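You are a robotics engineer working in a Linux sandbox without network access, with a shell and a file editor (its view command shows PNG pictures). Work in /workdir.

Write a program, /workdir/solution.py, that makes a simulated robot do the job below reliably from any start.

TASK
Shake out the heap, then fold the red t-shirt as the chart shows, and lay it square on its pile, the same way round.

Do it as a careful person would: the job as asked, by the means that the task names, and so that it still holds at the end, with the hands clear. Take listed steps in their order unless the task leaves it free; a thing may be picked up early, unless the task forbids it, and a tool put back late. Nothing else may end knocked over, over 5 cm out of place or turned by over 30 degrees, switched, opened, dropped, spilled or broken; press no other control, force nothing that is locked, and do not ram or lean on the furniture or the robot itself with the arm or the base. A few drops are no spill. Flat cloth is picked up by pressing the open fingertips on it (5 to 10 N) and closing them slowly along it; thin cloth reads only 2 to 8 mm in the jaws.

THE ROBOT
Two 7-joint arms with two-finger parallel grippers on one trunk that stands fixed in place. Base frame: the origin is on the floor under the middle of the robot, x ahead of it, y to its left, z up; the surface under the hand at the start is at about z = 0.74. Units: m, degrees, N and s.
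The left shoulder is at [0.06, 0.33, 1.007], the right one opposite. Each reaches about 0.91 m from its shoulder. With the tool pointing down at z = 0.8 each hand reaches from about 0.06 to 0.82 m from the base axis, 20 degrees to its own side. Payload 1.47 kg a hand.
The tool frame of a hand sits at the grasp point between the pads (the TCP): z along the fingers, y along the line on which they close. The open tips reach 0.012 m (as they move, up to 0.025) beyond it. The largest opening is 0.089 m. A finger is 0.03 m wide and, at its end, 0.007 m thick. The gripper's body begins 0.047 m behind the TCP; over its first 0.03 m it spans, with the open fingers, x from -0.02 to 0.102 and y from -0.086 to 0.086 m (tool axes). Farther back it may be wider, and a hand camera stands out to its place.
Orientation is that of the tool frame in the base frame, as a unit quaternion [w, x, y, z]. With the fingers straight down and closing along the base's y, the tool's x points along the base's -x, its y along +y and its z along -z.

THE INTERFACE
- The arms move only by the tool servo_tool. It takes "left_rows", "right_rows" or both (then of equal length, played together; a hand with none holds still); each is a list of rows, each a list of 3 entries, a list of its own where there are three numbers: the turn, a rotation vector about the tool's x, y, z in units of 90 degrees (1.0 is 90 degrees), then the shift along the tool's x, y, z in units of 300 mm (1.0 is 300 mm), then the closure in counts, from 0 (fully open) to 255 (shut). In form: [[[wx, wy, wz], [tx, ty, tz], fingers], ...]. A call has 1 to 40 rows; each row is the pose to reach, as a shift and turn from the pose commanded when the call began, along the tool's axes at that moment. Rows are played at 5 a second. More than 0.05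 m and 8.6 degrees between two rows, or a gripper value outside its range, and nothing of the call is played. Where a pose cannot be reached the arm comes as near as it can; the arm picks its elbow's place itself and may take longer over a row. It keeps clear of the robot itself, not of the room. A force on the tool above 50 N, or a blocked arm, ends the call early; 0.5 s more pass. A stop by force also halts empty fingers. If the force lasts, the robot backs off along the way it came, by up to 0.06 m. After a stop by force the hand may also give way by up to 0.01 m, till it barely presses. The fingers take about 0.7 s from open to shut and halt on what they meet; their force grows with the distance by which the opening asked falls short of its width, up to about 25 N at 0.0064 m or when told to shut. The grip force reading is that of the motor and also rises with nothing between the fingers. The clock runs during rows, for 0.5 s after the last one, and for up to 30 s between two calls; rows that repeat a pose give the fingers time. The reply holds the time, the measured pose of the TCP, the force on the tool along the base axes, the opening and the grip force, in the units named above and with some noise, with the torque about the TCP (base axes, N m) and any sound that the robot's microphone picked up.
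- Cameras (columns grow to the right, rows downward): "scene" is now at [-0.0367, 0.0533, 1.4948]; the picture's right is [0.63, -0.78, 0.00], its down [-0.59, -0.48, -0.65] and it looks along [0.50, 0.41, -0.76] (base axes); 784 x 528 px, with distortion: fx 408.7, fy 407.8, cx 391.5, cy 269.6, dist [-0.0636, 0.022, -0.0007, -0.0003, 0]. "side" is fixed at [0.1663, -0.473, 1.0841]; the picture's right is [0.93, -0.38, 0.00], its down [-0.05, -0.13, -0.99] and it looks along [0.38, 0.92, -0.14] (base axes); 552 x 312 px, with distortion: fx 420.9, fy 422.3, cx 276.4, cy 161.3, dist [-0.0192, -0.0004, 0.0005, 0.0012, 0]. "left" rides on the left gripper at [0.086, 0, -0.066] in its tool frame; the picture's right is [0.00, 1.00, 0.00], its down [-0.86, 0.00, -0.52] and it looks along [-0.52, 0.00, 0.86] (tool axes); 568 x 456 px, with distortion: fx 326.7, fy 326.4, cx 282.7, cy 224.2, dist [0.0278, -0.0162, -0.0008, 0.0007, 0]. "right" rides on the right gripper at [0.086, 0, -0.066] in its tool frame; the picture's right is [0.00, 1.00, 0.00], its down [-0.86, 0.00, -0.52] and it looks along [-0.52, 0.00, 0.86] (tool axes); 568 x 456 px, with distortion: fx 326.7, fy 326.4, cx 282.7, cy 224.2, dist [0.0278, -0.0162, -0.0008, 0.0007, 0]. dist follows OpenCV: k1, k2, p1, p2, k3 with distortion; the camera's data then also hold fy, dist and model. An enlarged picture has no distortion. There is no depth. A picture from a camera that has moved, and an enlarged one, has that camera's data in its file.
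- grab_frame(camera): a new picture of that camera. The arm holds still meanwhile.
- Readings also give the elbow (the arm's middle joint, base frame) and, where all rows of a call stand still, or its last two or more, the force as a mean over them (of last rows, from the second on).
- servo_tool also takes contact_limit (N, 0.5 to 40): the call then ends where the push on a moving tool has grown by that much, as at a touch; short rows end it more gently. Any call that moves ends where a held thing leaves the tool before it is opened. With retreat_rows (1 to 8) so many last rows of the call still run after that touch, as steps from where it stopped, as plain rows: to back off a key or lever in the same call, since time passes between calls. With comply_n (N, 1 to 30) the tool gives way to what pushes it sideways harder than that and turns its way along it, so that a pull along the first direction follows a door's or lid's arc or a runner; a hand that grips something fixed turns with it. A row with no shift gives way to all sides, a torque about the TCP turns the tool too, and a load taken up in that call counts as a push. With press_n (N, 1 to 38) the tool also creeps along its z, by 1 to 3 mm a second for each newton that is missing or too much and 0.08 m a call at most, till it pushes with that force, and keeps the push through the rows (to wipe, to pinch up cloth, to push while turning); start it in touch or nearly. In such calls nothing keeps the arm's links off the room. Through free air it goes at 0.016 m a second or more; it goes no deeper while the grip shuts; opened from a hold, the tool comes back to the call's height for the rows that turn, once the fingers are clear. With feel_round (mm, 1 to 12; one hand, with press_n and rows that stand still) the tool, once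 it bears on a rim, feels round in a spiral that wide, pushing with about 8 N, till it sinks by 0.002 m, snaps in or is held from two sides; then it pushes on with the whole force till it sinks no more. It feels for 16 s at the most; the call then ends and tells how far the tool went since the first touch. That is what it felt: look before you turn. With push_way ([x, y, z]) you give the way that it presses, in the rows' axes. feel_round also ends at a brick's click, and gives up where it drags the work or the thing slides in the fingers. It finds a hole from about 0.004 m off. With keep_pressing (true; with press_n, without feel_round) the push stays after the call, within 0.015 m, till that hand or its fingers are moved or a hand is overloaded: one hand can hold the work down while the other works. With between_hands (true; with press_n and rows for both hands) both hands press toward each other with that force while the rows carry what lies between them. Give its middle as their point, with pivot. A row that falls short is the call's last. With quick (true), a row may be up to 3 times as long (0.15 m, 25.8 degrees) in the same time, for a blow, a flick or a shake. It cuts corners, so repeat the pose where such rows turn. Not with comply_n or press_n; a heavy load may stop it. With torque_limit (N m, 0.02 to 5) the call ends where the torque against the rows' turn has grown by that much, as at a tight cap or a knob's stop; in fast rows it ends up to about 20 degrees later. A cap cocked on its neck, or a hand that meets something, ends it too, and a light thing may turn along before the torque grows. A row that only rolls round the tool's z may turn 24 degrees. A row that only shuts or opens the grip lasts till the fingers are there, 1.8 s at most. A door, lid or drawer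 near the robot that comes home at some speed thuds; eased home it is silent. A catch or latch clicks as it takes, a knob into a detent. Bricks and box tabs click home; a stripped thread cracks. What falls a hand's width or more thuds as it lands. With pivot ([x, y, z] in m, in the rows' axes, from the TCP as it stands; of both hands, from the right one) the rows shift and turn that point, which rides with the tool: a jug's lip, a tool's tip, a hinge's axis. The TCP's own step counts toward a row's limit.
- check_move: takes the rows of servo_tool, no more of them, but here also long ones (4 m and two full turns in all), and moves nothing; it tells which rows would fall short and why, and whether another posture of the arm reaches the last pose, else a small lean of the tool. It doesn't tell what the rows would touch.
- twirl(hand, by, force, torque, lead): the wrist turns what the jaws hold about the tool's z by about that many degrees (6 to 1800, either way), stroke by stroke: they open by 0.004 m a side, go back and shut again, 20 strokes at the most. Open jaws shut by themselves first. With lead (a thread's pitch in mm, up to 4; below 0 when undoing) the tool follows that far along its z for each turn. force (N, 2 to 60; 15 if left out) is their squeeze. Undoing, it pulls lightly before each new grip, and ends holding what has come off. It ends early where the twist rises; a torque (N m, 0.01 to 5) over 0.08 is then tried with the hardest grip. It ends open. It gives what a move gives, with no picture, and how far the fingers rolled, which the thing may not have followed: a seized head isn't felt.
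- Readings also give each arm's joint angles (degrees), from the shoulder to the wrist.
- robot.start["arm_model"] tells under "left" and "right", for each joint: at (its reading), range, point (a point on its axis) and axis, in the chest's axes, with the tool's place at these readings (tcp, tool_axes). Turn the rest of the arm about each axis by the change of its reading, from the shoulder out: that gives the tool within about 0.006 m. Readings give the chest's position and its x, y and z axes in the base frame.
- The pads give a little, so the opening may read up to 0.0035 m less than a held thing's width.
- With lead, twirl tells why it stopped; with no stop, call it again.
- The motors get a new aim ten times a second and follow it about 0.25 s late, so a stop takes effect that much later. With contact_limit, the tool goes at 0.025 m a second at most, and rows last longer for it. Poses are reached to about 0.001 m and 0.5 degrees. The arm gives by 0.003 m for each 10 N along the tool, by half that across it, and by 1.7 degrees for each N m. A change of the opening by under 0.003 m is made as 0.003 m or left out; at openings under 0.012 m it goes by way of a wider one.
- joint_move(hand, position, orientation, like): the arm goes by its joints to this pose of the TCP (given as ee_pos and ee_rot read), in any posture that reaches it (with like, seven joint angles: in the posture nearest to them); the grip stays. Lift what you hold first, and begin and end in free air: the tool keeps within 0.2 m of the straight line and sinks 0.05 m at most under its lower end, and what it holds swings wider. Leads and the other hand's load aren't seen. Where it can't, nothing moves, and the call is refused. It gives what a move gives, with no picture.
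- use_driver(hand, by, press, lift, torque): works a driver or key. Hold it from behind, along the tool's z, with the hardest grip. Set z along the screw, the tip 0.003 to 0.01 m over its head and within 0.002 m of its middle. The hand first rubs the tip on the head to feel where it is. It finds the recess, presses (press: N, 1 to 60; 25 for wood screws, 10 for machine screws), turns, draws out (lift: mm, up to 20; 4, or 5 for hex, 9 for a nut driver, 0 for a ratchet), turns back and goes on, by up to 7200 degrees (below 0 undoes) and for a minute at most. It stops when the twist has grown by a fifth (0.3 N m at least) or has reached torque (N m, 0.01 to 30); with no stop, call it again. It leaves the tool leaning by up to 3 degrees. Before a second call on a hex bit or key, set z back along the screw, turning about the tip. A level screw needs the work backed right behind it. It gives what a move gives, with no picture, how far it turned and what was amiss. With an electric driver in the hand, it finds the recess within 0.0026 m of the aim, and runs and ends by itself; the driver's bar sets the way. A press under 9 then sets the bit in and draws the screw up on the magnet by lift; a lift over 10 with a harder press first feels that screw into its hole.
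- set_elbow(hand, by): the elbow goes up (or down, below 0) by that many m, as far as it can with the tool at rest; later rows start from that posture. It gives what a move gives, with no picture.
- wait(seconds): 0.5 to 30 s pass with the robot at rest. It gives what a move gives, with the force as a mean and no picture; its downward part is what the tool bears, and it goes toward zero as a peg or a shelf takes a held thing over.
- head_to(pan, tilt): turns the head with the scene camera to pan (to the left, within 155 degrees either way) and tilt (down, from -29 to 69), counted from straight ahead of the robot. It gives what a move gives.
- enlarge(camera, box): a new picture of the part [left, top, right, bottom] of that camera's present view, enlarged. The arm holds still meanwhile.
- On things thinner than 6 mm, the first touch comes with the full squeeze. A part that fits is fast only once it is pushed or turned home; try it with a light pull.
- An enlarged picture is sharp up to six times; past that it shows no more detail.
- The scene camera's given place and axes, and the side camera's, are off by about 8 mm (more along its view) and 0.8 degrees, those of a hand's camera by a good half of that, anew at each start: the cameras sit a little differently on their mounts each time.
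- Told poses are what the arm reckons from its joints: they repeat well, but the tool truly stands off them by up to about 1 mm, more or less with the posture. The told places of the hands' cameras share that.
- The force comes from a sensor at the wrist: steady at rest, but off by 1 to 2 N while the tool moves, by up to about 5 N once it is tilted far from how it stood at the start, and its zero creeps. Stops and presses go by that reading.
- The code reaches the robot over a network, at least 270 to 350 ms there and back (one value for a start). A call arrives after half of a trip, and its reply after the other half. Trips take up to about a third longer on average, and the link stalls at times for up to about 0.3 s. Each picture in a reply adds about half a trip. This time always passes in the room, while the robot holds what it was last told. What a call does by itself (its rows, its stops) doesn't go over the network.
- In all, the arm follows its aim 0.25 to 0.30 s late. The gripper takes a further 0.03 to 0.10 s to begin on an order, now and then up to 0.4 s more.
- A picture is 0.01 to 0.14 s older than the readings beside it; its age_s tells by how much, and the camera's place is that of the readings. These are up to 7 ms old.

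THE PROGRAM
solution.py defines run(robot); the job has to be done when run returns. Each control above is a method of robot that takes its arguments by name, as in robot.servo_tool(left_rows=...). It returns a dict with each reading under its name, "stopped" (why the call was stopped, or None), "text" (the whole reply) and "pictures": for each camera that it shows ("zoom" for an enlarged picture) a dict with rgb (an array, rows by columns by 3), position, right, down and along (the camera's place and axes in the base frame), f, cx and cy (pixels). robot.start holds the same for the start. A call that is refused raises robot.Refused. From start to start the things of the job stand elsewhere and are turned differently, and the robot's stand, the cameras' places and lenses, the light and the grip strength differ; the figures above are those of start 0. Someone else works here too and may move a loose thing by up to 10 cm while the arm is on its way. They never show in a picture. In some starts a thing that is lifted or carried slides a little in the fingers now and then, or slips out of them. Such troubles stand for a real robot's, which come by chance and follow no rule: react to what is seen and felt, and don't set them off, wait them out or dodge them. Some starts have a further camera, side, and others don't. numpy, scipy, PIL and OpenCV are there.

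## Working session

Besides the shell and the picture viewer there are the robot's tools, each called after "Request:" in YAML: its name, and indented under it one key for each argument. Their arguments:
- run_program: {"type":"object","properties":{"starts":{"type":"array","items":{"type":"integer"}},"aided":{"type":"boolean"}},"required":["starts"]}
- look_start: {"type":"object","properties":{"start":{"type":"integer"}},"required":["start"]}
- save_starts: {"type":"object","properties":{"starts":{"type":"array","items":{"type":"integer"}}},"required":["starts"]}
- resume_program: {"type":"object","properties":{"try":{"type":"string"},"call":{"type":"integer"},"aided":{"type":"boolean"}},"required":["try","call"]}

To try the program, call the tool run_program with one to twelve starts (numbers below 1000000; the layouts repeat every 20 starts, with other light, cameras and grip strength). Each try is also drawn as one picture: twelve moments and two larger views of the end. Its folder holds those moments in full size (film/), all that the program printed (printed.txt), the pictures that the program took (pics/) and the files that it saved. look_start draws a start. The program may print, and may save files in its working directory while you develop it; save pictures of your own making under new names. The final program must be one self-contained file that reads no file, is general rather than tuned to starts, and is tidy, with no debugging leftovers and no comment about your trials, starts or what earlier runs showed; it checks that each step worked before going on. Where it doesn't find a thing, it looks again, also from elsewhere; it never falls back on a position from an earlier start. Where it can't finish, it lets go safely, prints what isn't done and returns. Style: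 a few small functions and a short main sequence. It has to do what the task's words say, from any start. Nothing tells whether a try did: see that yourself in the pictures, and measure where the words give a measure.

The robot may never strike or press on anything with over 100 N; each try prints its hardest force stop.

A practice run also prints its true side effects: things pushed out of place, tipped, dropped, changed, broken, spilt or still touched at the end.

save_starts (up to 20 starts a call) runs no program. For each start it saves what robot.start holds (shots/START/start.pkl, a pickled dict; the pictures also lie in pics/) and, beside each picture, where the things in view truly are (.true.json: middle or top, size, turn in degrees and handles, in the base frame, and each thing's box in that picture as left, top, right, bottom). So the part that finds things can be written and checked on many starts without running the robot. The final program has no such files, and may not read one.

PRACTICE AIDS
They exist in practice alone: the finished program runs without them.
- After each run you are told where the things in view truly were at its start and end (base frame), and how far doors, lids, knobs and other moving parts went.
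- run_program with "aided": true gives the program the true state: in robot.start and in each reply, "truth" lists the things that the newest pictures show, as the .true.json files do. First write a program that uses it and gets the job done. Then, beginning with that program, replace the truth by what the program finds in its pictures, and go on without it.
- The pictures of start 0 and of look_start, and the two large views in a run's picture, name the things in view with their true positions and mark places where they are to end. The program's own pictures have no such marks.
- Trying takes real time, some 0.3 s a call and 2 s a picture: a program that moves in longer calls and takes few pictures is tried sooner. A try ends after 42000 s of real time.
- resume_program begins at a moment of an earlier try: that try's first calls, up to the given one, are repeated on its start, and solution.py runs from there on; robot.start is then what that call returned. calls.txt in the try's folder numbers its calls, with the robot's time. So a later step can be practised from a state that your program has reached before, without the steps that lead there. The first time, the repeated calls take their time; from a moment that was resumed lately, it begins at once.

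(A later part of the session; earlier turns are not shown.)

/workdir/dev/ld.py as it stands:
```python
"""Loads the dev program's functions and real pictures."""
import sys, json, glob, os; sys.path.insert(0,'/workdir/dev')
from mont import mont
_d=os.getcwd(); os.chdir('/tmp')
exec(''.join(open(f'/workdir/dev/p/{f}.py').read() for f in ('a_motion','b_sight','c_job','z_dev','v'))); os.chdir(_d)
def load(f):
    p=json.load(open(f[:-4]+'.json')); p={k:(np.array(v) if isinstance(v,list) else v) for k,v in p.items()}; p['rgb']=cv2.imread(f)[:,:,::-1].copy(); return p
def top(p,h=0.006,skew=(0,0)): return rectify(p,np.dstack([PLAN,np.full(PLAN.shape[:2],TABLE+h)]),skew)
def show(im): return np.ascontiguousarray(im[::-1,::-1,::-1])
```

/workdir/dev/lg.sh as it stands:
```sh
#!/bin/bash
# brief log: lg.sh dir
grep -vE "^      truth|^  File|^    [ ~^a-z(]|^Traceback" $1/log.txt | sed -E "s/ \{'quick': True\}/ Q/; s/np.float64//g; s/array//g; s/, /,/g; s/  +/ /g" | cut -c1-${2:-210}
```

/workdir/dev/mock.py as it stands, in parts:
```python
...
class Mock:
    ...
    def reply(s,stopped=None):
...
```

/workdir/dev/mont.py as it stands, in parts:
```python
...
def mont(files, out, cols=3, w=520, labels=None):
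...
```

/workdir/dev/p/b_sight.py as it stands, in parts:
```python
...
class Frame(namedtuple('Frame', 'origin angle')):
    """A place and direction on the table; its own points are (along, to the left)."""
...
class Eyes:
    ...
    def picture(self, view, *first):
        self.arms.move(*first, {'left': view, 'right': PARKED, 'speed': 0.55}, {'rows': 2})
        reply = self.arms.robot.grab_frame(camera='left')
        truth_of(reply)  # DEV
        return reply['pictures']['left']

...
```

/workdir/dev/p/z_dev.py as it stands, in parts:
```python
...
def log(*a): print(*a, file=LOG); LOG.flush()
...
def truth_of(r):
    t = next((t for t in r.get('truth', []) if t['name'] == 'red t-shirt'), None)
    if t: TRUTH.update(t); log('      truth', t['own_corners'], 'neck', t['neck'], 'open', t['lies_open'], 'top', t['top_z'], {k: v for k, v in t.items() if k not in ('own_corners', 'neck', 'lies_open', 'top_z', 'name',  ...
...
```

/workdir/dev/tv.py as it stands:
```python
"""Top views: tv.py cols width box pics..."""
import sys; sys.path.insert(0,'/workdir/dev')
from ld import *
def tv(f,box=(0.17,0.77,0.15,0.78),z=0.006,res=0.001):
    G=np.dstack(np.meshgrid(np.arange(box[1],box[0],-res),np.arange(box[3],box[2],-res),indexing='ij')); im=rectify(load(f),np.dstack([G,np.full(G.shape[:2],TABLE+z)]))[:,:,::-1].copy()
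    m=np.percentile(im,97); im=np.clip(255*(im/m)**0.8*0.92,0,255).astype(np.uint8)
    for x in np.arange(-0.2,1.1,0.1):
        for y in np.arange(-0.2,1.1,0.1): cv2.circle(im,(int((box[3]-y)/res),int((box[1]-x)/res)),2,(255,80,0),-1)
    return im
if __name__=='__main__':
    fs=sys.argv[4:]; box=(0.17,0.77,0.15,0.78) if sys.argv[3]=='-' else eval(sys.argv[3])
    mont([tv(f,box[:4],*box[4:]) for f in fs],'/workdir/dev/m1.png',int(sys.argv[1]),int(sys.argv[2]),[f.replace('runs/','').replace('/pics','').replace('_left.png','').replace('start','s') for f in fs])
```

View /tmp/m/1_201_0/all.png

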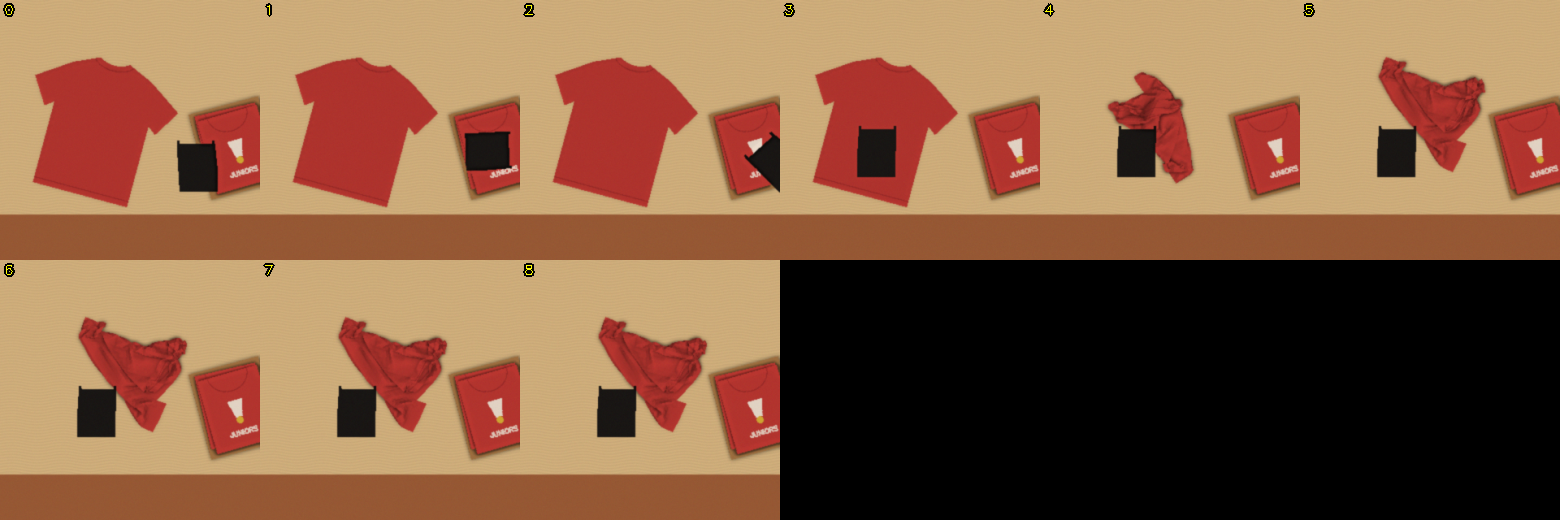

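```bash
cd /workdir; sed -n 200,223p dev/mock.py | cut -c1-260; ls /tmp/m/1_201_0 /tmp/m/0_200_0 | head -30; cat /tmp/m0.txt; tail -3 /tmp/m/0_200_0/log.txt | cut -c1-200
```

```text
    def view(s,o=(-0.15,-0.1,1.25),t=(0.44,0.38,0.85),f=330,hh=240,ww=300):
        a=np.array(t)-o; a/=np.linalg.norm(a); r=np.cross(a,[0,0,1]); r/=np.linalg.norm(r)
        im=s.draw(np.array(o),np.stack([r,np.cross(a,r),a],1),f,ww/2,hh/2,hh,ww)[:,:,::-1].copy(); cv2.putText(im,'%.1f'%s.t,(2,12),0,0.4,(255,255,255),1); return im
    def above(s,xy=(0.45,0.45),span=0.66,n=330):
        return s.draw(np.array([*xy,5.74]),np.array([[0,-1,0],[-1,0,0],[0,0,-1.]]),n/span*5,n/2,n/2,n,n)[:,:,::-1].copy()
    def grab_frame(s,camera):
        p=s.render(camera); s.idle(0.45); s.n+=1
        if camera=='left': s.shots.append(s.above((0.45,0.38),0.8,320)); np.save(f'state{len(s.shots):02d}.npy',s.c.X)
        cv2.imwrite(f'{s.n:03d}_{camera}.png',p['rgb'][:,:,::-1]); return {'pictures':{camera:p},'truth':s.truth(),'stopped':None,'text':''}
    shots=None
    def score(s):
        t=max(s.pile,key=lambda t:t['centre'][2]); R=rz(t['yaw']); L=(s.c.X-t['centre'])@R; lo,hi=L.min(0),L.max(0); nk=L[s.c.vid(0,-.014)]; pr=s.c.vid(0,-0.12)
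        return dict(edges_mm=np.round(np.r_[-lo[:2],hi[:2]]*1000-[94.5,114.5]*2).tolist(),top=round(float(s.c.X[:,2].max()),3),neck=nk[:2].round(3).tolist(),chest_z=round(float(s.c.X[pr,2]),3),maxf=round(s.maxf),t=round(s.t),busy=round(s.busy))
def trial(i,seed=0,turn=0,prog='/workdir/solution.py',film=False,**kw):
    from mont import mont
    d=f'/tmp/m/{i}_{seed}_{turn}'; os.system(f'rm -rf {d}'); os.makedirs(d); os.chdir(d); m=Mock(i,seed,turn,**kw); m.shots=[]; m.filming=film; t=time.time()
    try: runpy.run_path(prog)['run'](m)
    finally:
        m.shots.append(m.above((0.45,0.38),0.8,320)); mont(m.shots,d+'/all.png',6,260); np.save('end.npy',m.c.X)
        if film: mont(m.film,d+'/film.png',8,200,['']*len(m.film))
        print('trial',i,seed,turn,m.score(),'real',round(time.time()-t))
    return m
if __name__=='__main__':
    for a in sys.argv[1:]: trial(*map(int,a.split(',')),film=bool(os.environ.get('FILM')))
/tmp/m/0_200_0:
002_left.png
004_left.png
006_left.png
008_left.png
016_scene.png
020_left.png
021_side.png
029_left.png
030_side.png
038_left.png
046_left.png
054_left.png
062_left.png
063_side.png
071_left.png
072_side.png
078_scene.png
079_side.png
081_side.png
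log.txt
state01.npy
state02.npy
state03.npy
state04.npy
state05.npy
state06.npy
state07.npy
state08.npy
state09.npy
      truth [[0.538, 0.074, 0.841], [0.474, 0.044, 0.82], [0.448, 0.065, 0.821], [0.47, 0.087, 0.812]] neck [0.483, 0.078, 0.836] open 0 top 0.851 {}
  t161.6 r122 n9  |l [0.548 0.127 0.885] e0 F[0.3, 0.5, 0.2] o0.022 q[12, 14, 6, 111, 14, 55, 102] |r [0.522 0.001 0.885] e0 F[-0.4, -0.1, -0.1] o0.04 q[31, 15, 1, 111, 13, 46, -68]
STEP end
```

Request:
run_program:
  starts: [0,1,2,3,4,5,7,8,9,11,13,14]
  aided: true

```text
start 0: the program ran to its end; ended at 202 s after 101 calls; force stops 0; side effects: none; picture: runs/010_start0/film.png
truly, at the start (base frame, m): red t-shirt middle [0.443, 0.434, 0.772], its own corners (two of the hem, then the upper outer ends) [[0.364, 0.43, 0.741], [0.436, 0.439, 0.741], [0.492, 0.336, 0.741], [0.388, 0.511, 0.741]], the middle of its top edge [0.527, 0.412, 0.745], 20% lying open; folded red t-shirt middle [0.465, 0.06, 0.779], turned -86.0 degrees; folded red t-shirt middle [0.477, 0.066, 0.758], turned -89.0 degrees; shirt board middle [0.47, 0.065, 0.746], turned -87.0 degrees
truly, at the end (base frame, m): red t-shirt middle [0.454, 0.111, 0.795], its own corners (two of the hem, then the upper outer ends) [[0.421, 0.191, 0.763], [0.546, 0.158, 0.791], [0.542, 0.011, 0.855], [0.317, 0.217, 0.741]], the middle of its top edge [0.415, -0.011, 0.791], 36% lying open; folded red t-shirt middle [0.461, 0.072, 0.779], turned -90.0 degrees; folded red t-shirt middle [0.47, 0.075, 0.758], turned -93.0 degrees; shirt board middle [0.465, 0.077, 0.746], turned -92.0 degrees

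start 1: the program ran to its end; ended at 241 s after 117 calls; force stops 0; side effects: none; picture: runs/010_start1/film.png
truly, at the start (base frame, m): red t-shirt middle [0.443, 0.434, 0.772], its own corners (two of the hem, then the upper outer ends) [[0.364, 0.43, 0.741], [0.436, 0.439, 0.741], [0.492, 0.336, 0.741], [0.388, 0.511, 0.741]], the middle of its top edge [0.527, 0.412, 0.745], 20% lying open; folded red t-shirt middle [0.392, 0.055, 0.779], turned -74.0 degrees; folded red t-shirt middle [0.402, 0.066, 0.758], turned -77.0 degrees; shirt board middle [0.396, 0.06, 0.746], turned -75.0 degrees
truly, at the end (base frame, m): red t-shirt middle [0.367, 0.039, 0.809], its own corners (two of the hem, then the upper outer ends) [[0.468, 0.104, 0.827], [0.49, 0.06, 0.801], [0.348, 0.034, 0.805], [0.325, 0.056, 0.823]], the middle of its top edge [0.42, -0.011, 0.82], 26% lying open; folded red t-shirt middle [0.394, 0.062, 0.779], turned -77.0 degrees; folded red t-shirt middle [0.404, 0.074, 0.758], turned -79.0 degrees; shirt board middle [0.396, 0.068, 0.746], turned -77.0 degrees

start 2: the program ran to its end; ended at 196 s after 103 calls; force stops 0; side effects: none; picture: runs/010_start2/film.png
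truly, at the start (base frame, m): red t-shirt middle [0.443, 0.434, 0.772], its own corners (two of the hem, then the upper outer ends) [[0.364, 0.43, 0.741], [0.436, 0.439, 0.741], [0.492, 0.336, 0.741], [0.388, 0.511, 0.741]], the middle of its top edge [0.527, 0.412, 0.745], 20% lying open; folded red t-shirt middle [0.457, 0.074, 0.779], turned -86.0 degrees; folded red t-shirt middle [0.469, 0.08, 0.758], turned -89.0 degrees; shirt board middle [0.462, 0.079, 0.746], turned -88.0 degrees
truly, at the end (base frame, m): red t-shirt middle [0.422, 0.042, 0.797], its own corners (two of the hem, then the upper outer ends) [[0.497, 0.16, 0.81], [0.548, 0.061, 0.81], [0.433, 0.065, 0.801], [0.254, 0.063, 0.741]], the middle of its top edge [0.459, -0.045, 0.816], 37% lying open; folded red t-shirt middle [0.457, 0.074, 0.779], turned -86.0 degrees; folded red t-shirt middle [0.469, 0.08, 0.758], turned -89.0 degrees; shirt board middle [0.462, 0.079, 0.746], turned -88.0 degrees

start 3: the program ran to its end; ended at 182 s after 85 calls; force stops 1, the hardest at 58 N; side effects: none; picture: runs/010_start3/film.png
truly, at the start (base frame, m): red t-shirt middle [0.437, 0.416, 0.772], its own corners (two of the hem, then the upper outer ends) [[0.516, 0.421, 0.741], [0.444, 0.412, 0.741], [0.387, 0.514, 0.741], [0.492, 0.339, 0.741]], the middle of its top edge [0.353, 0.438, 0.745], 20% lying open; folded red t-shirt middle [0.352, 0.03, 0.779], turned -89.0 degrees; folded red t-shirt middle [0.362, 0.034, 0.758], turned -92.0 degrees; shirt board middle [0.358, 0.035, 0.746], turned -90.0 degrees
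truly, at the end (base frame, m): red t-shirt middle [0.414, 0.316, 0.748], its own corners (two of the hem, then the upper outer ends) [[0.635, 0.387, 0.75], [0.611, 0.215, 0.742], [0.288, 0.15, 0.757], [0.338, 0.362, 0.761]], the middle of its top edge [0.228, 0.329, 0.742], 66% lying open; folded red t-shirt middle [0.353, 0.028, 0.779], turned -88.0 degrees; folded red t-shirt middle [0.363, 0.033, 0.758], turned -91.0 degrees; shirt board middle [0.358, 0.035, 0.746], turned -90.0 degrees
Not done: stopped in row 12 (left hand): the force on the tool passed its limit at 58 N (the readings are from

start 4: the program ran to its end; ended at 241 s after 116 calls; force stops 0; side effects: none; picture: runs/010_start4/film.png
truly, at the start (base frame, m): red t-shirt middle [0.437, 0.416, 0.772], its own corners (two of the hem, then the upper outer ends) [[0.516, 0.42, 0.741], [0.444, 0.411, 0.741], [0.388, 0.514, 0.741], [0.492, 0.339, 0.741]], the middle of its top edge [0.353, 0.438, 0.745], 20% lying open; folded red t-shirt middle [0.466, 0.052, 0.779], turned -91.0 degrees; folded red t-shirt middle [0.476, 0.054, 0.758], turned -94.0 degrees; shirt board middle [0.471, 0.057, 0.746], turned -93.0 degrees
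truly, at the end (base frame, m): red t-shirt middle [0.451, 0.053, 0.805], its own corners (two of the hem, then the upper outer ends) [[0.56, 0.128, 0.791], [0.525, 0.006, 0.791], [0.451, -0.005, 0.806], [0.445, 0.11, 0.8]], the middle of its top edge [0.546, 0.033, 0.817], 26% lying open; folded red t-shirt middle [0.466, 0.052, 0.779], turned -91.0 degrees; folded red t-shirt middle [0.476, 0.054, 0.758], turned -94.0 degrees; shirt board middle [0.471, 0.057, 0.746], turned -93.0 degrees

start 5: the program ran to its end; ended at 219 s after 111 calls; force stops 0; side effects: none; picture: runs/010_start5/film.png
truly, at the start (base frame, m): red t-shirt middle [0.443, 0.434, 0.772], its own corners (two of the hem, then the upper outer ends) [[0.364, 0.43, 0.741], [0.436, 0.439, 0.741], [0.492, 0.336, 0.741], [0.388, 0.511, 0.741]], the middle of its top edge [0.527, 0.412, 0.745], 20% lying open; folded red t-shirt middle [0.455, 0.039, 0.779], turned -94.0 degrees; folded red t-shirt middle [0.465, 0.039, 0.758], turned -97.0 degrees; shirt board middle [0.46, 0.044, 0.746], turned -95.0 degrees
truly, at the end (base frame, m): red t-shirt middle [0.446, 0.05, 0.801], its own corners (two of the hem, then the upper outer ends) [[0.547, 0.112, 0.802], [0.536, -0.037, 0.803], [0.455, 0.068, 0.795], [0.472, 0.058, 0.796]], the middle of its top edge [0.559, 0.034, 0.791], 30% lying open; folded red t-shirt middle [0.455, 0.039, 0.779], turned -94.0 degrees; folded red t-shirt middle [0.465, 0.039, 0.758], turned -97.0 degrees; shirt board middle [0.46, 0.044, 0.746], turned -95.0 degrees

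start 7: the program ran to its end; ended at 220 s after 106 calls; force stops 0; side effects: none; picture: runs/010_start7/film.png
truly, at the start (base frame, m): red t-shirt middle [0.443, 0.434, 0.772], its own corners (two of the hem, then the upper outer ends) [[0.364, 0.43, 0.741], [0.436, 0.439, 0.741], [0.492, 0.336, 0.741], [0.388, 0.511, 0.741]], the middle of its top edge [0.527, 0.412, 0.745], 20% lying open; folded red t-shirt middle [0.456, 0.071, 0.779], turned -63.0 degrees; folded red t-shirt middle [0.463, 0.076, 0.758], turned -66.0 degrees; shirt board middle [0.458, 0.078, 0.746], turned -65.0 degrees
truly, at the end (base frame, m): red t-shirt middle [0.426, 0.038, 0.799], its own corners (two of the hem, then the upper outer ends) [[0.496, 0.119, 0.822], [0.582, 0.037, 0.806], [0.422, 0.045, 0.795], [0.287, -0.007, 0.741]], the middle of its top edge [0.498, 0.003, 0.821], 34% lying open; folded red t-shirt middle [0.457, 0.078, 0.779], turned -65.0 degrees; folded red t-shirt middle [0.464, 0.084, 0.758], turned -68.0 degrees; shirt board middle [0.46, 0.084, 0.746], turned -67.0 degrees

start 8: the program ran to its end; ended at 238 s after 119 calls; force stops 0; side effects: none; picture: runs/010_start8/film.png
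truly, at the start (base frame, m): red t-shirt middle [0.437, 0.416, 0.772], its own corners (two of the hem, then the upper outer ends) [[0.516, 0.42, 0.741], [0.444, 0.411, 0.741], [0.388, 0.514, 0.741], [0.492, 0.339, 0.741]], the middle of its top edge [0.353, 0.438, 0.745], 20% lying open; folded red t-shirt middle [0.482, 0.077, 0.779], turned -101.0 degrees; folded red t-shirt middle [0.491, 0.075, 0.758], turned -104.0 degrees; shirt board middle [0.488, 0.081, 0.746], turned -102.0 degrees
truly, at the end (base frame, m): red t-shirt middle [0.479, 0.088, 0.795], its own corners (two of the hem, then the upper outer ends) [[0.581, 0.129, 0.816], [0.566, -0.004, 0.818], [0.342, 0.122, 0.741], [0.552, 0.193, 0.748]], the middle of its top edge [0.517, 0.129, 0.818], 37% lying open; folded red t-shirt middle [0.482, 0.077, 0.779], turned -101.0 degrees; folded red t-shirt middle [0.492, 0.075, 0.758], turned -104.0 degrees; shirt board middle [0.488, 0.081, 0.746], turned -102.0 degrees

start 9: the program ran to its end; ended at 189 s after 85 calls; force stops 0; side effects: none; picture: runs/010_start9/film.png
truly, at the start (base frame, m): red t-shirt middle [0.443, 0.434, 0.772], its own corners (two of the hem, then the upper outer ends) [[0.364, 0.43, 0.741], [0.436, 0.439, 0.741], [0.492, 0.336, 0.741], [0.388, 0.511, 0.741]], the middle of its top edge [0.527, 0.412, 0.745], 20% lying open; folded red t-shirt middle [0.391, 0.067, 0.779], turned -83.0 degrees; folded red t-shirt middle [0.402, 0.077, 0.758], turned -85.0 degrees; shirt board middle [0.395, 0.072, 0.746], turned -84.0 degrees
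truly, at the end (base frame, m): red t-shirt middle [0.325, 0.354, 0.758], its own corners (two of the hem, then the upper outer ends) [[0.198, 0.433, 0.745], [0.224, 0.326, 0.758], [0.309, 0.313, 0.762], [0.32, 0.354, 0.748]], the middle of its top edge [0.23, 0.323, 0.742], 25% lying open; folded red t-shirt middle [0.392, 0.065, 0.779], turned -83.0 degrees; folded red t-shirt middle [0.404, 0.075, 0.758], turned -85.0 degrees; shirt board middle [0.395, 0.072, 0.746], turned -84.0 degrees
Not done: a move fell short

start 11: the program ran to its end; ended at 46 s after 27 calls; force stops 0; side effects: none; picture: runs/010_start11/film.png
truly, at the start (base frame, m): red t-shirt middle [0.443, 0.434, 0.772], its own corners (two of the hem, then the upper outer ends) [[0.364, 0.43, 0.741], [0.436, 0.439, 0.741], [0.492, 0.336, 0.741], [0.388, 0.511, 0.741]], the middle of its top edge [0.527, 0.412, 0.745], 20% lying open; folded red t-shirt middle [0.381, 0.058, 0.779], turned -99.0 degrees; folded red t-shirt middle [0.39, 0.055, 0.758], turned -102.0 degrees; shirt board middle [0.386, 0.062, 0.746], turned -101.0 degrees
truly, at the end (base frame, m): red t-shirt middle [0.383, 0.199, 0.785], its own corners (two of the hem, then the upper outer ends) [[0.358, 0.234, 0.741], [0.298, 0.168, 0.75], [0.314, 0.216, 0.813], [0.411, 0.207, 0.741]], the middle of its top edge [0.356, 0.143, 0.802], 15% lying open
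Not done: a move fell short

start 13: the program ran to its end; ended at 173 s after 80 calls; force stops 0; side effects: club shirt is still touched; picture: runs/010_start13/film.png
truly, at the start (base frame, m): red t-shirt middle [0.437, 0.416, 0.772], its own corners (two of the hem, then the upper outer ends) [[0.516, 0.421, 0.741], [0.444, 0.412, 0.741], [0.387, 0.514, 0.741], [0.492, 0.339, 0.741]], the middle of its top edge [0.353, 0.438, 0.745], 20% lying open; folded red t-shirt middle [0.464, 0.084, 0.779], turned -80.0 degrees; folded red t-shirt middle [0.475, 0.096, 0.758], turned -83.0 degrees; shirt board middle [0.468, 0.089, 0.746], turned -82.0 degrees
truly, at the end (base frame, m): red t-shirt middle [0.471, 0.526, 0.952], its own corners (two of the hem, then the upper outer ends) [[0.468, 0.518, 1.263], [0.547, 0.56, 0.96], [0.439, 0.46, 0.741], [0.528, 0.519, 0.9]], the middle of its top edge [0.417, 0.556, 0.8], 10% lying open
Not done: the cloth is not in the fingers

start 14: the program ran to its end; ended at 199 s after 107 calls; force stops 0; side effects: none; picture: runs/010_start14/film.png
truly, at the start (base frame, m): red t-shirt middle [0.443, 0.434, 0.772], its own corners (two of the hem, then the upper outer ends) [[0.364, 0.43, 0.741], [0.436, 0.439, 0.741], [0.492, 0.336, 0.741], [0.388, 0.511, 0.741]], the middle of its top edge [0.527, 0.412, 0.745], 20% lying open; folded red t-shirt middle [0.419, 0.039, 0.779], turned -87.0 degrees; folded red t-shirt middle [0.43, 0.044, 0.758], turned -90.0 degrees; shirt board middle [0.424, 0.044, 0.746], turned -88.0 degrees
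truly, at the end (base frame, m): red t-shirt middle [0.419, 0.072, 0.796], its own corners (two of the hem, then the upper outer ends) [[0.488, 0.094, 0.836], [0.509, 0.011, 0.838], [0.221, 0.06, 0.743], [0.446, 0.058, 0.812]], the middle of its top edge [0.433, 0.17, 0.799], 37% lying open; folded red t-shirt middle [0.419, 0.041, 0.779], turned -88.0 degrees; folded red t-shirt middle [0.429, 0.046, 0.758], turned -90.0 degrees; shirt board middle [0.424, 0.047, 0.746], turned -90.0 degrees
```

```bash
cd /workdir; cat > dev/st.py <<'E'
"""st.py run stepA,stepB cols width box [starts]: top views of the left pictures that follow the given STEP marks (index offsets with +n)."""
import sys,re; sys.path.insert(0,'/workdir/dev')
from tv import *
def steps(d):
    """[(step name, picture)] for each left picture, named by the last STEP before it."""
    pics=sorted(glob.glob(d+'/pics/*_left.png'))[1:]; out=[]; name='start'; n=0
    for l in open(d+'/log.txt'):
        if l.startswith('STEP'): name=re.sub(r' Frame.*','',l[5:].strip()); n=0
        if l.startswith('PIC') and pics: out.append((f'{name}+{n}',pics.pop(0))); n+=1
    return out
if __name__=='__main__':
    run,names,cols,w,box=sys.argv[1:6]; box=(0.17,0.77,0.15,0.78) if box=='-' else eval(box)
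    ds=[f'runs/{run}_start{s}' for s in sys.argv[6].split(',')] if len(sys.argv)>6 else sorted(glob.glob(f'runs/{run}_start*'),key=lambda d:int(d.split('start')[1]))
    ims=[];labs=[]
    for d in ds:
        S=dict(steps(d))
        for n in names.split(','):
            ims.append(tv(S[n],box[:4],*box[4:]) if n in S else np.zeros((int((box[1]-box[0])*1000),int((box[3]-box[2])*1000),3),np.uint8)); labs.append(d.split('start')[1]+' '+n)
    mont(ims,'/workdir/dev/m1.png',int(cols),int(w),labs)
E
# mark pictures in this run's logs: a left picture follows each move to a viewpoint
python3 - <<'E'
import glob,re
for d in glob.glob('/workdir/runs/010_start*'):
    L=open(d+'/log.txt').read().split('\n'); out=[]
    for l in L:
        out.append(l)
        m=re.match(r"  t[\d.]+ r\d+ n\d+.*\|l \[([^\]]*)\].*o(0\.08\d*) q.*\|r \[([^\]]*)\]",l)
        if m and float(m[3].split()[1])<-0.2: out.append('PIC')
    open(d+'/log.txt','w').write('\n'.join(out)); print(d[-8:],out.count('PIC'),len(glob.glob(d+'/pics/*_left.png'))-1, [l[:60] for l in L if re.match('MISSED|SETBACK|    STOP|  jump ref',l)])
E
sed -i "s/        truth_of(reply)  # DEV\n        return reply\['pictures'\]\['left'\]/X/" dev/p/b_sight.py; python3 - <<'E'
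b=open('/workdir/dev/p/b_sight.py').read()
b=b.replace("        truth_of(reply)  # DEV\n        return reply['pictures']['left']","        log('PIC'); truth_of(reply)  # DEV\n        return reply['pictures']['left']")
open('/workdir/dev/p/b_sight.py','w').write(b)
E
python3 dev/st.py 010 laid+0,smoothed+0 6 330 "(0.17,0.72,0.12,0.72)"
```

```text
0_start5 13 13 []
_start13 11 11 ["MISSED ['left'] Pinch(gap=0.024, depth=0.025, thick=0.003, t", 'SETBACK Traceback (most recent call last):']
0_start7 13 13 ["MISSED ['left'] Pinch(gap=0.024, depth=0.025, thick=0.003, t"]
0_start4 14 14 []
0_start2 13 13 []
0_start3 11 11 ["MISSED ['left'] Pinch(gap=0.024, depth=0.025, thick=0.003, t", '    STOP stopped in row 12 (left hand): the force on the too', 'SETBACK Traceback (most recent call last):']
_start14 13 13 []
0_start0 13 13 []
0_start9 11 11 ['SETBACK Traceback (most recent call last):']
0_start8 14 14 ["MISSED ['left'] Pinch(gap=0.02, depth=0.022, thick=0.003, ti"]
_start11 4 4 ['    STOP stopped in row 5 (left hand): the held thing left t', 'SETBACK stopped in row 5 (left hand): the held thing left th', 'SETBACK Traceback (most recent call last):']
0_start1 14 14 ['    STOP stopped in row 22 (right hand): the held thing left', 'SETBACK stopped in row 22 (right hand): the held thing left ']
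```

View /workdir/dev/m1.png

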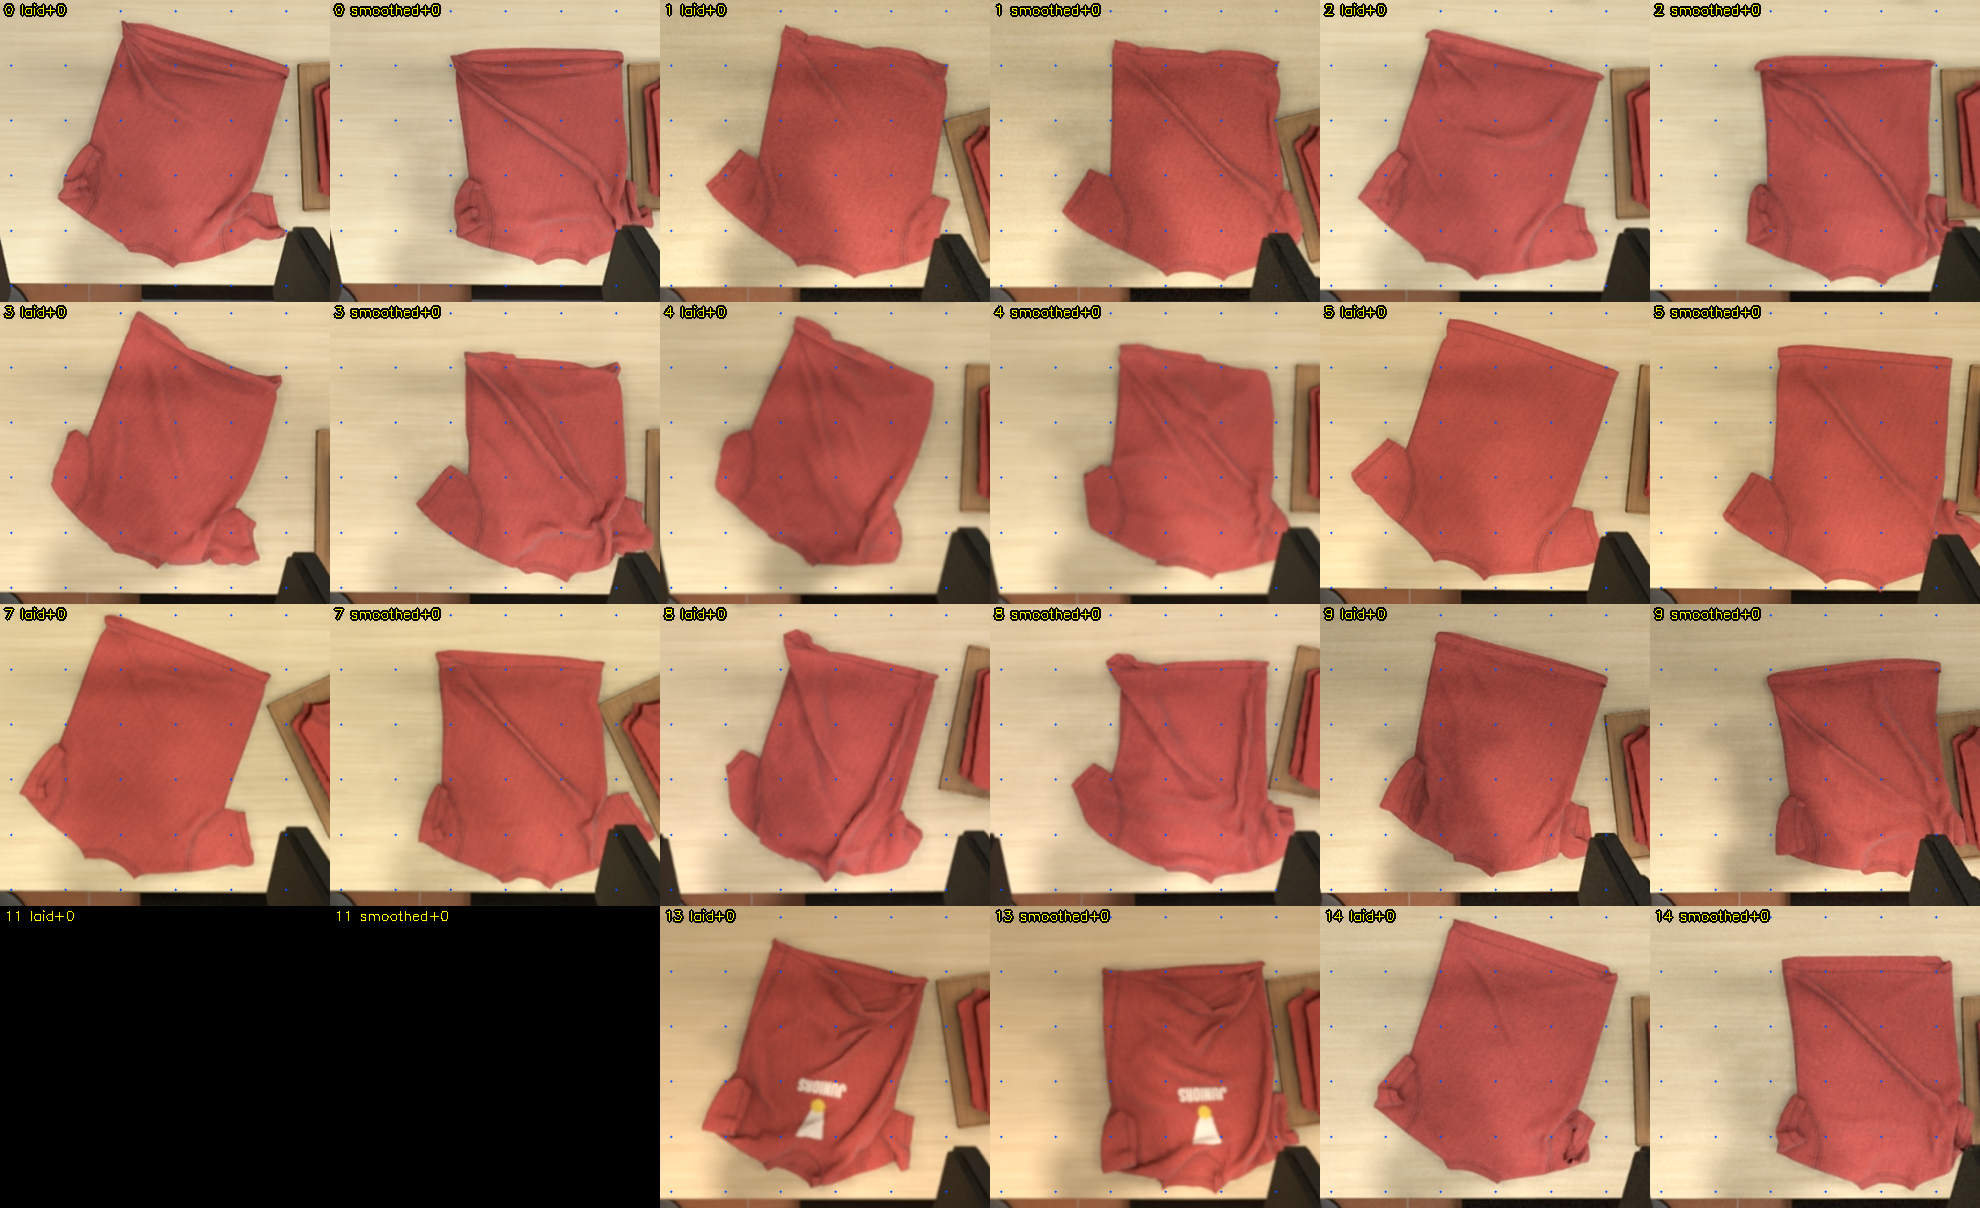

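```bash
cd /workdir; python3 dev/st.py 010 ends+0 4 490 "(0.22,0.68,0.12,0.74)"; for s in 13 1 11 3 9; do echo "== $s"; dev/lg.sh runs/010_start$s 230 | grep -B2 -A1 -E "print cells|STOP|ASTRAY|MISSED" | cut -c1-230 | head -24; done
```

```text
== 13
 t70.6 r892 n9 Q |l [0.458 0.535 1.26 ] e2 F[0.5,0.2,-0.5] o0.0013 q[-16,17,-19,38,7,125,44] |r [0.38 0.265 1.267] e2 F[1.1,0.0,-0.8] o0.002 q[43,18,26,60,-11,65,-7]
 t74.5 r952 n9 Q |l [0.458 0.533 1.26 ] e0 F[-0.1,0.2,-0.5] o0.0013 q[-15,17,-20,38,8,125,43] |r [0.381 0.267 1.268] e1 F[0.0,0.0,-0.5] o0.002 q[43,18,26,60,-11,65,-8]
 print cells 0
 t81.0 r1065 n21 Q |l [0.656 0.522 0.747] e4 F[-0.1,0.0,-0.1] o0.0013 q[-8,44,-13,87,12,50,50] |r [0.581 0.254 0.752] e2 F[0.4,0.0,-0.1] o0.002 q[38,64,17,60,-22,38,-16]
--
 t158.6 r1867 n2 |l [0.6 0.229 0.751] e8 F[-4.4,-0.8,11.6] o0.0251 q[6,30,4,109,-2,41,11]
 t160.4 r1899 n4 |l [0.602 0.239 0.752] e10 F[-0.4,-4.5,9.5] o0.0 q[6,30,4,110,-3,40,10]
MISSED ['left'] Pinch(gap=0.024,depth=0.025,thick=0.003,tilt=0)
 t163.7 r1932 n8 Q |l [0.599 0.24 0.758] e1 F[-0.1,-0.1,-0.2] o0.0343 q[6,29,4,110,-3,41,10]
== 1
 t64.9 r853 n9 Q |l [0.456 0.529 1.261] e1 F[0.1,-0.3,-0.7] o0.0023 q[-22,15,-8,41,3,124,46] |r [0.382 0.271 1.267] e1 F[-0.2,0.3,-0.6] o0.0012 q[46,19,24,58,-11,66,-7]
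 t69.3 r909 n9 Q |l [0.457 0.53 1.259] e1 F[0.1,-0.1,-0.7] o0.0023 q[-20,15,-9,42,2,123,46] |r [0.383 0.271 1.268] e1 F[0.1,0.5,-0.6] o0.0012 q[46,19,24,57,-11,67,-8]
 print cells 0
 t75.5 r990 n22 Q |l [0.661 0.467 0.747] e2 F[-0.1,-0.1,-0.2] o0.0023 q[-12,42,-1,91,1,47,60] |r [0.584 0.21 0.75 ] e1 F[0.0,0.1,0.3] o0.0004 q[36,60,16,63,-19,44,-19]
 STOP stopped in row 22 (right hand): the held thing left the tool; the commanded pose is now the measured one
SETBACK stopped in row 22 (right hand): the held thing left the tool; the commanded pose is now the measured one
--
 t94.5 r1243 n1 |l [0.456 0.525 1.26 ] e0 F[0.3,0.2,-0.6] o0.002 q[-20,14,-9,42,2,124,46] |r [0.384 0.275 1.267] e1 F[0.2,0.4,-0.5] o0.0029 q[44,19,26,59,-12,64,6]
 t98.2 r1299 n9 Q |l [0.456 0.525 1.26 ] e0 F[0.5,-0.1,-0.5] o0.002 q[-19,14,-11,44,3,123,46] |r [0.385 0.275 1.267] e0 F[-0.1,0.7,-0.9] o0.0029 q[44,19,26,59,-12,64,6]
 print cells 0
 t104.8 r1419 n22 Q |l [0.656 0.464 0.747] e3 F[0.2,-0.4,0.0] o0.002 q[-13,41,0,92,0,47,61] |r [0.587 0.216 0.75 ] e2 F[0.2,-0.1,1.6] o0.0029 q[36,62,17,60,-20,45,-7]
== 11
 t39.8 r403 n1 |l [0.468 0.625 1.199] e1 F[-0.1,-2.0,-0.1] o0.0012 q[-21,19,-22,50,7,113,-52] |r [0.373 0.175 1.203] e1 F[0.2,1.6,-0.1] o0.0028 q[51,20,11,52,-5,93,55]
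 t41.6 r433 n9 Q |l [0.466 0.613 1.194] e6 F[0.9,-0.6,0.1] o0.0 q[-18,12,-22,61,5,106,-49] |r [0.374 0.181 1.215] e13 F[-3.5,-2.4,9.0] o0.0024 q[51,20,11,50,-5,92,55]
 STOP stopped in row 5 (left hand): the held thing left the tool; the commanded pose is now the measured one
SETBACK stopped in row 5 (left hand): the held thing left the tool; the commanded pose is now the measured one
 t43.7 r474 n7 |l [0.469 0.614 1.233] e16 F[0.1,0.0,0.2] o0.03 q[-24,24,-22,35,11,120,-51] |r [0.375 0.18 1.229] e45 F[0.1,0.0,0.3] o0.03 q[55,34,10,23,-8,108,55]
 ASTRAY time: 43.7 / left_ee_pos: [0.468,0.6136,1.2582] / left_ee_rot: [-0.009,0.995,-0.101,0.012] / left_ft_force: [0.1,0.0,0.2] / left_torque: [-0.01,0.02,-0.02] / left_opening: 0.03 / left_grip_force: 0.1 / left_joint angles: [
SETBACK Traceback (most recent call last):
--

 t45.6 r494 n7 |l [0.469 0.614 1.237] e52 F[0.4,0.4,-0.4] o0.03 q[-28,30,-21,23,14,126,-50] |r [0.375 0.178 1.231] e56 F[0.0,0.2,0.0] o0.03 q[56,34,10,23,-7,108,55]
 ASTRAY time: 45.6 / left_ee_pos: [0.4683,0.6137,1.2619] / left_ee_rot: [-0.008,0.995,-0.101,0.012] / left_ft_force: [0.4,0.4,-0.4] / left_torque: [-0.05,0.06,-0.01] / left_opening: 0.03 / left_grip_force: 0.1 / left_joint angles:
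== 3
 t66.7 r779 n9 Q |l [0.457 0.53 1.26 ] e1 F[-0.5,-0.3,-0.2] o0.0028 q[-18,16,-14,40,5,124,45] |r [0.383 0.27 1.268] e1 F[-0.1,-0.2,-0.5] o0.0032 q[45,20,25,56,-12,67,-7]
 t71.2 r862 n9 Q |l [0.457 0.531 1.26 ] e1 F[-0.5,-0.1,-0.1] o0.0028 q[-17,15,-15,41,5,124,45] |r [0.383 0.27 1.268] e1 F[-0.3,-0.4,-0.4] o0.0032 q[44,18,25,59,-11,65,-8]
 print cells 1136
 t76.5 r952 n17 Q |l [0.574 0.3 0.75 ] e2 F[-0.4,0.5,1.3] o0.0028 q[2,25,2,118,-1,37,4] |r [0.306 0.299 0.754] e3 F[0.4,0.4,2.5] o0.0032 q[62,42,6,95,6,26,61]
--
 t93.5 r1195 n13 Q |l [0.456 0.529 1.261] e2 F[-0.4,-0.3,-0.1] o0.006 q[-2,18,-42,41,14,125,-140] |r [0.383 0.27 1.268] e1 F[0.1,-0.3,-0.5] o0.0016 q[71,19,-14,57,7,66,121]
 t97.3 r1262 n9 Q |l [0.457 0.531 1.26 ] e1 F[-0.1,-0.1,-0.2] o0.006 q[-3,18,-42,40,15,125,-140] |r [0.383 0.27 1.268] e1 F[-0.1,-0.4,-0.3] o0.0016 q[73,18,-16,58,7,66,121]
 print cells 0
 t104.0 r1375 n22 Q |l [0.654 0.472 0.747] e2 F[-0.5,0.4,1.7] o0.0064 q[12,46,-32,91,28,52,-136] |r [0.578 0.211 0.749] e2 F[-0.1,-0.6,0.0] o0.0016 q[53,60,-12,63,14,45,102]
--
 t138.1 r1613 n2 |l [0.34 0.534 0.742] e2 F[-1.8,-0.1,5.9] o0.024 q[14,3,-49,155,6,23,-47]
 t139.8 r1644 n4 |l [0.34 0.523 0.742] e3 F[0.3,1.3,4.9] o0.0 q[14,2,-48,156,4,22,-44]
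MISSED ['left'] Pinch(gap=0.024,depth=0.025,thick=0.003,tilt=0)
 t142.4 r1664 n8 Q |l [0.338 0.525 0.758] e1 F[-0.2,0.2,0.0] o0.0344 q[15,-3,-51,156,-5,26,-38]
--
STEP side -1 Frame(origin=([0.196,0.358]),angle=(-3.954889773615358))
 t176.8 r2023 n12 Q |l [0.3 0.148 0.761] e4 F[-0.4,0.4,0.7] o0.0244 q[6,-11,34,162,14,27,23]
 STOP stopped in row 12 (left hand): the force on the tool passed its limit at 58 N (the readings are from after the stop); the commanded pose is now the measured one
SETBACK Traceback (most recent call last):
== 9
 t66.6 r937 n9 Q |l [0.457 0.532 1.261] e1 F[0.0,-0.5,-0.4] o0.0041 q[-22,16,-9,40,4,124,46] |r [0.383 0.269 1.269] e1 F[0.6,0.2,-0.7] o0.0037 q[45,20,26,56,-12,67,-7]
 t70.5 r1105 n9 Q |l [0.457 0.531 1.261] e1 F[0.2,-0.4,-0.2] o0.0041 q[-20,16,-11,39,3,125,45] |r [0.383 0.27 1.268] e1 F[0.5,0.3,-0.5] o0.0037 q[44,18,26,59,-12,65,-7]
 print cells 0
 t76.5 r1389 n22 Q |l [0.651 0.479 0.747] e3 F[0.6,0.0,2.4] o0.0041 q[-13,40,-2,93,1,47,59] |r [0.573 0.216 0.75 ] e1 F[0.2,-0.2,2.5] o0.0037 q[37,61,17,62,-20,45,-18]
--
 t183.0 r2772 n16 |l [0.234 0.401 0.757] e2 F[-0.1,-0.3,0.2] o0.0059 q[85,33,-120,169,55,63,9] |r [0.252 0.313 0.767] e9 F[0.4,0.2,0.1] o0.0041 q[78,41,0,94,-36,33,54]
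 t187.0 r2836 n8 |l [0.232 0.415 0.84 ] e42 F[0.0,0.0,0.3] o0.03 q[120,36,-167,166,25,70,30] |r [0.239 0.306 0.832] e53 F[0.3,0.1,0.1] o0.03 q[77,33,2,97,-34,39,51]
 ASTRAY time: 187.0 / left_ee_pos: [0.2312,0.4248,0.8629] / left_ee_rot: [0.152,0.674,0.71,-0.138] / left_ft_force: [0.0,0.0,0.3] / left_torque: [0.0,0.0,-0.01] / left_opening: 0.03 / left_grip_force: 0.1 / left_joint angles: [120
SETBACK Traceback (most recent call last):
--

 t188.9 r2839 n7 |l [0.232 0.423 0.862] e31 F[0.1,0.1,0.0] o0.03 q[120,38,-170,162,23,74,30] |r [0.239 0.306 0.834] e54 F[0.4,-0.1,0.4] o0.03 q[77,32,2,97,-34,39,51]
 ASTRAY time: 188.9 / left_ee_pos: [0.2309,0.4327,0.8847] / left_ee_rot: [0.152,0.674,0.71,-0.137] / left_ft_force: [0.1,0.1,0.0] / left_torque: [-0.03,0.02,-0.02] / left_opening: 0.03 / left_grip_force: 0.1 / left_joint angles: [
```

View /workdir/dev/m1.png

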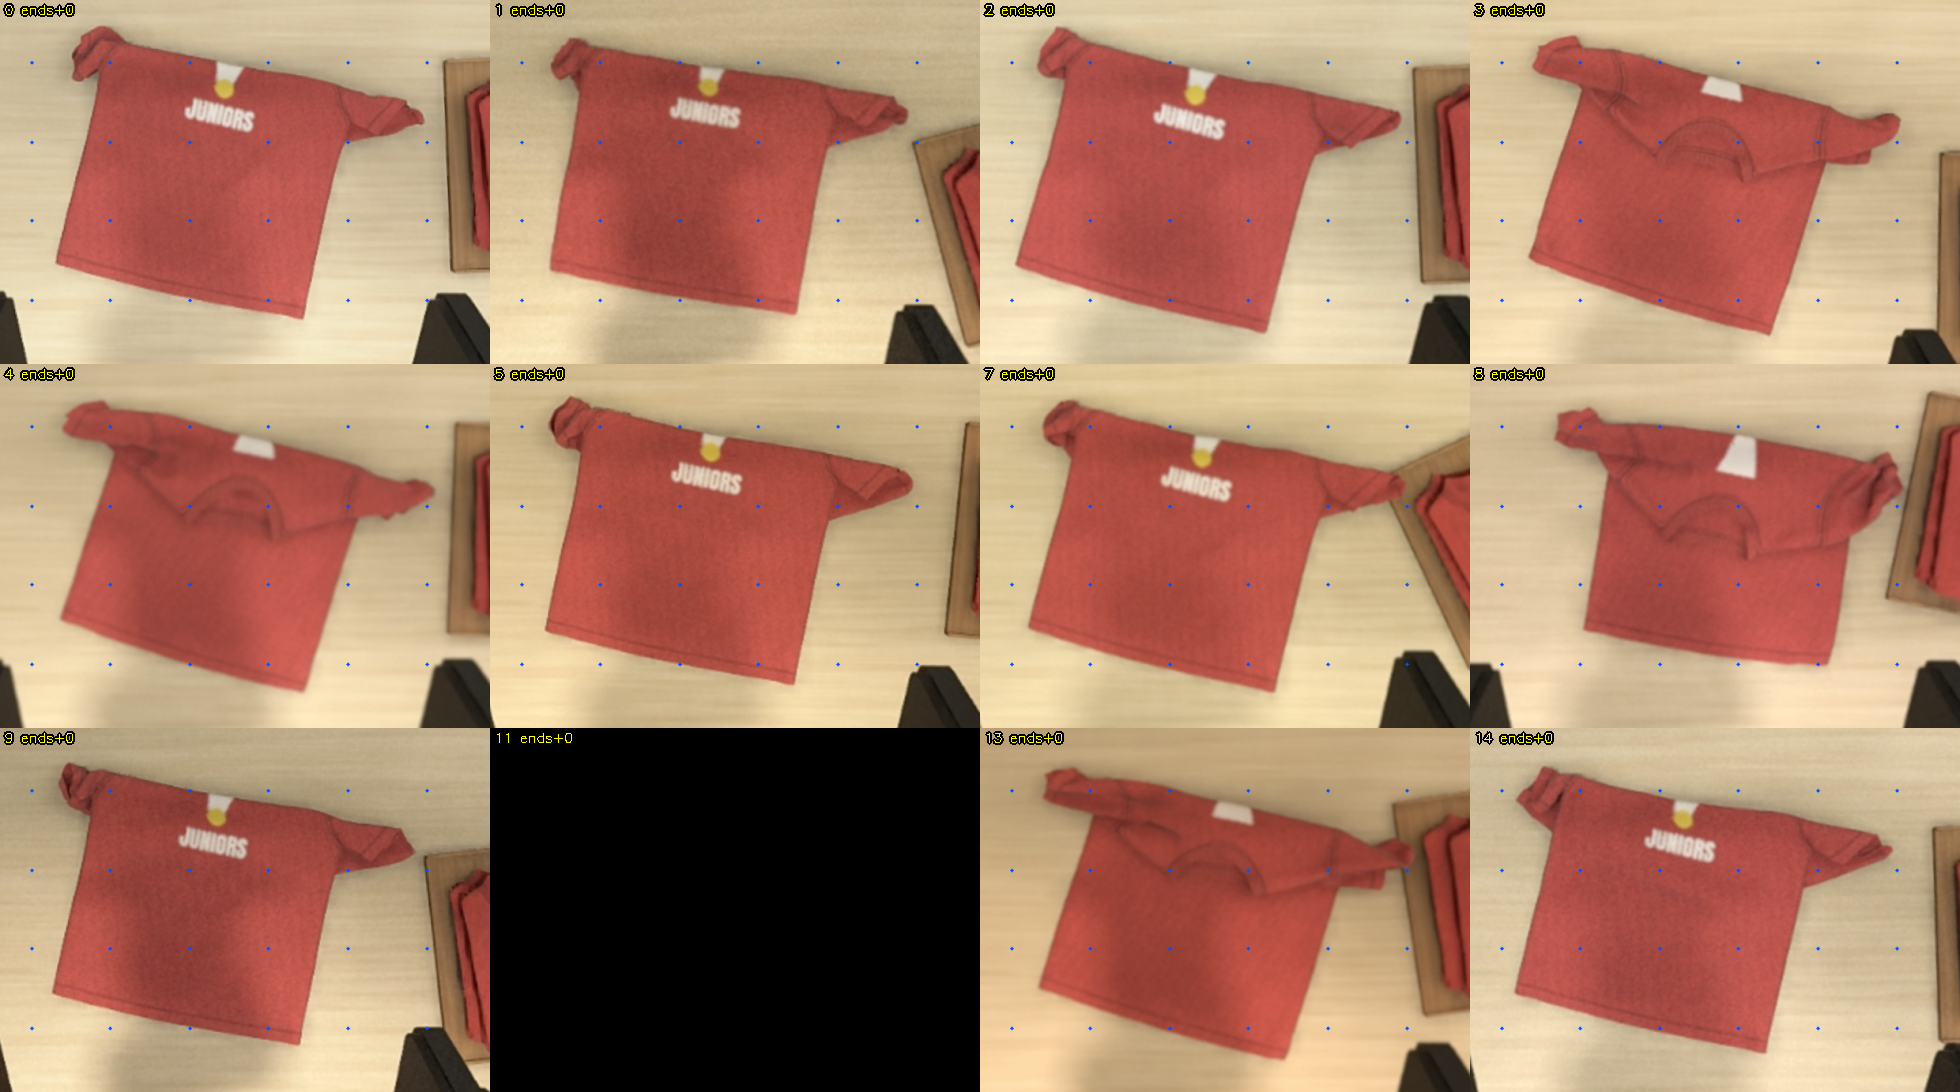

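```bash
cd /workdir; python3 dev/st.py 010 "side 1+0,side 1+1,side -1+0,side -1+1,hem fold+0" 5 390 "(0.17,0.66,0.10,0.60)" 5,1,7,4
```

```text
(no output)
```

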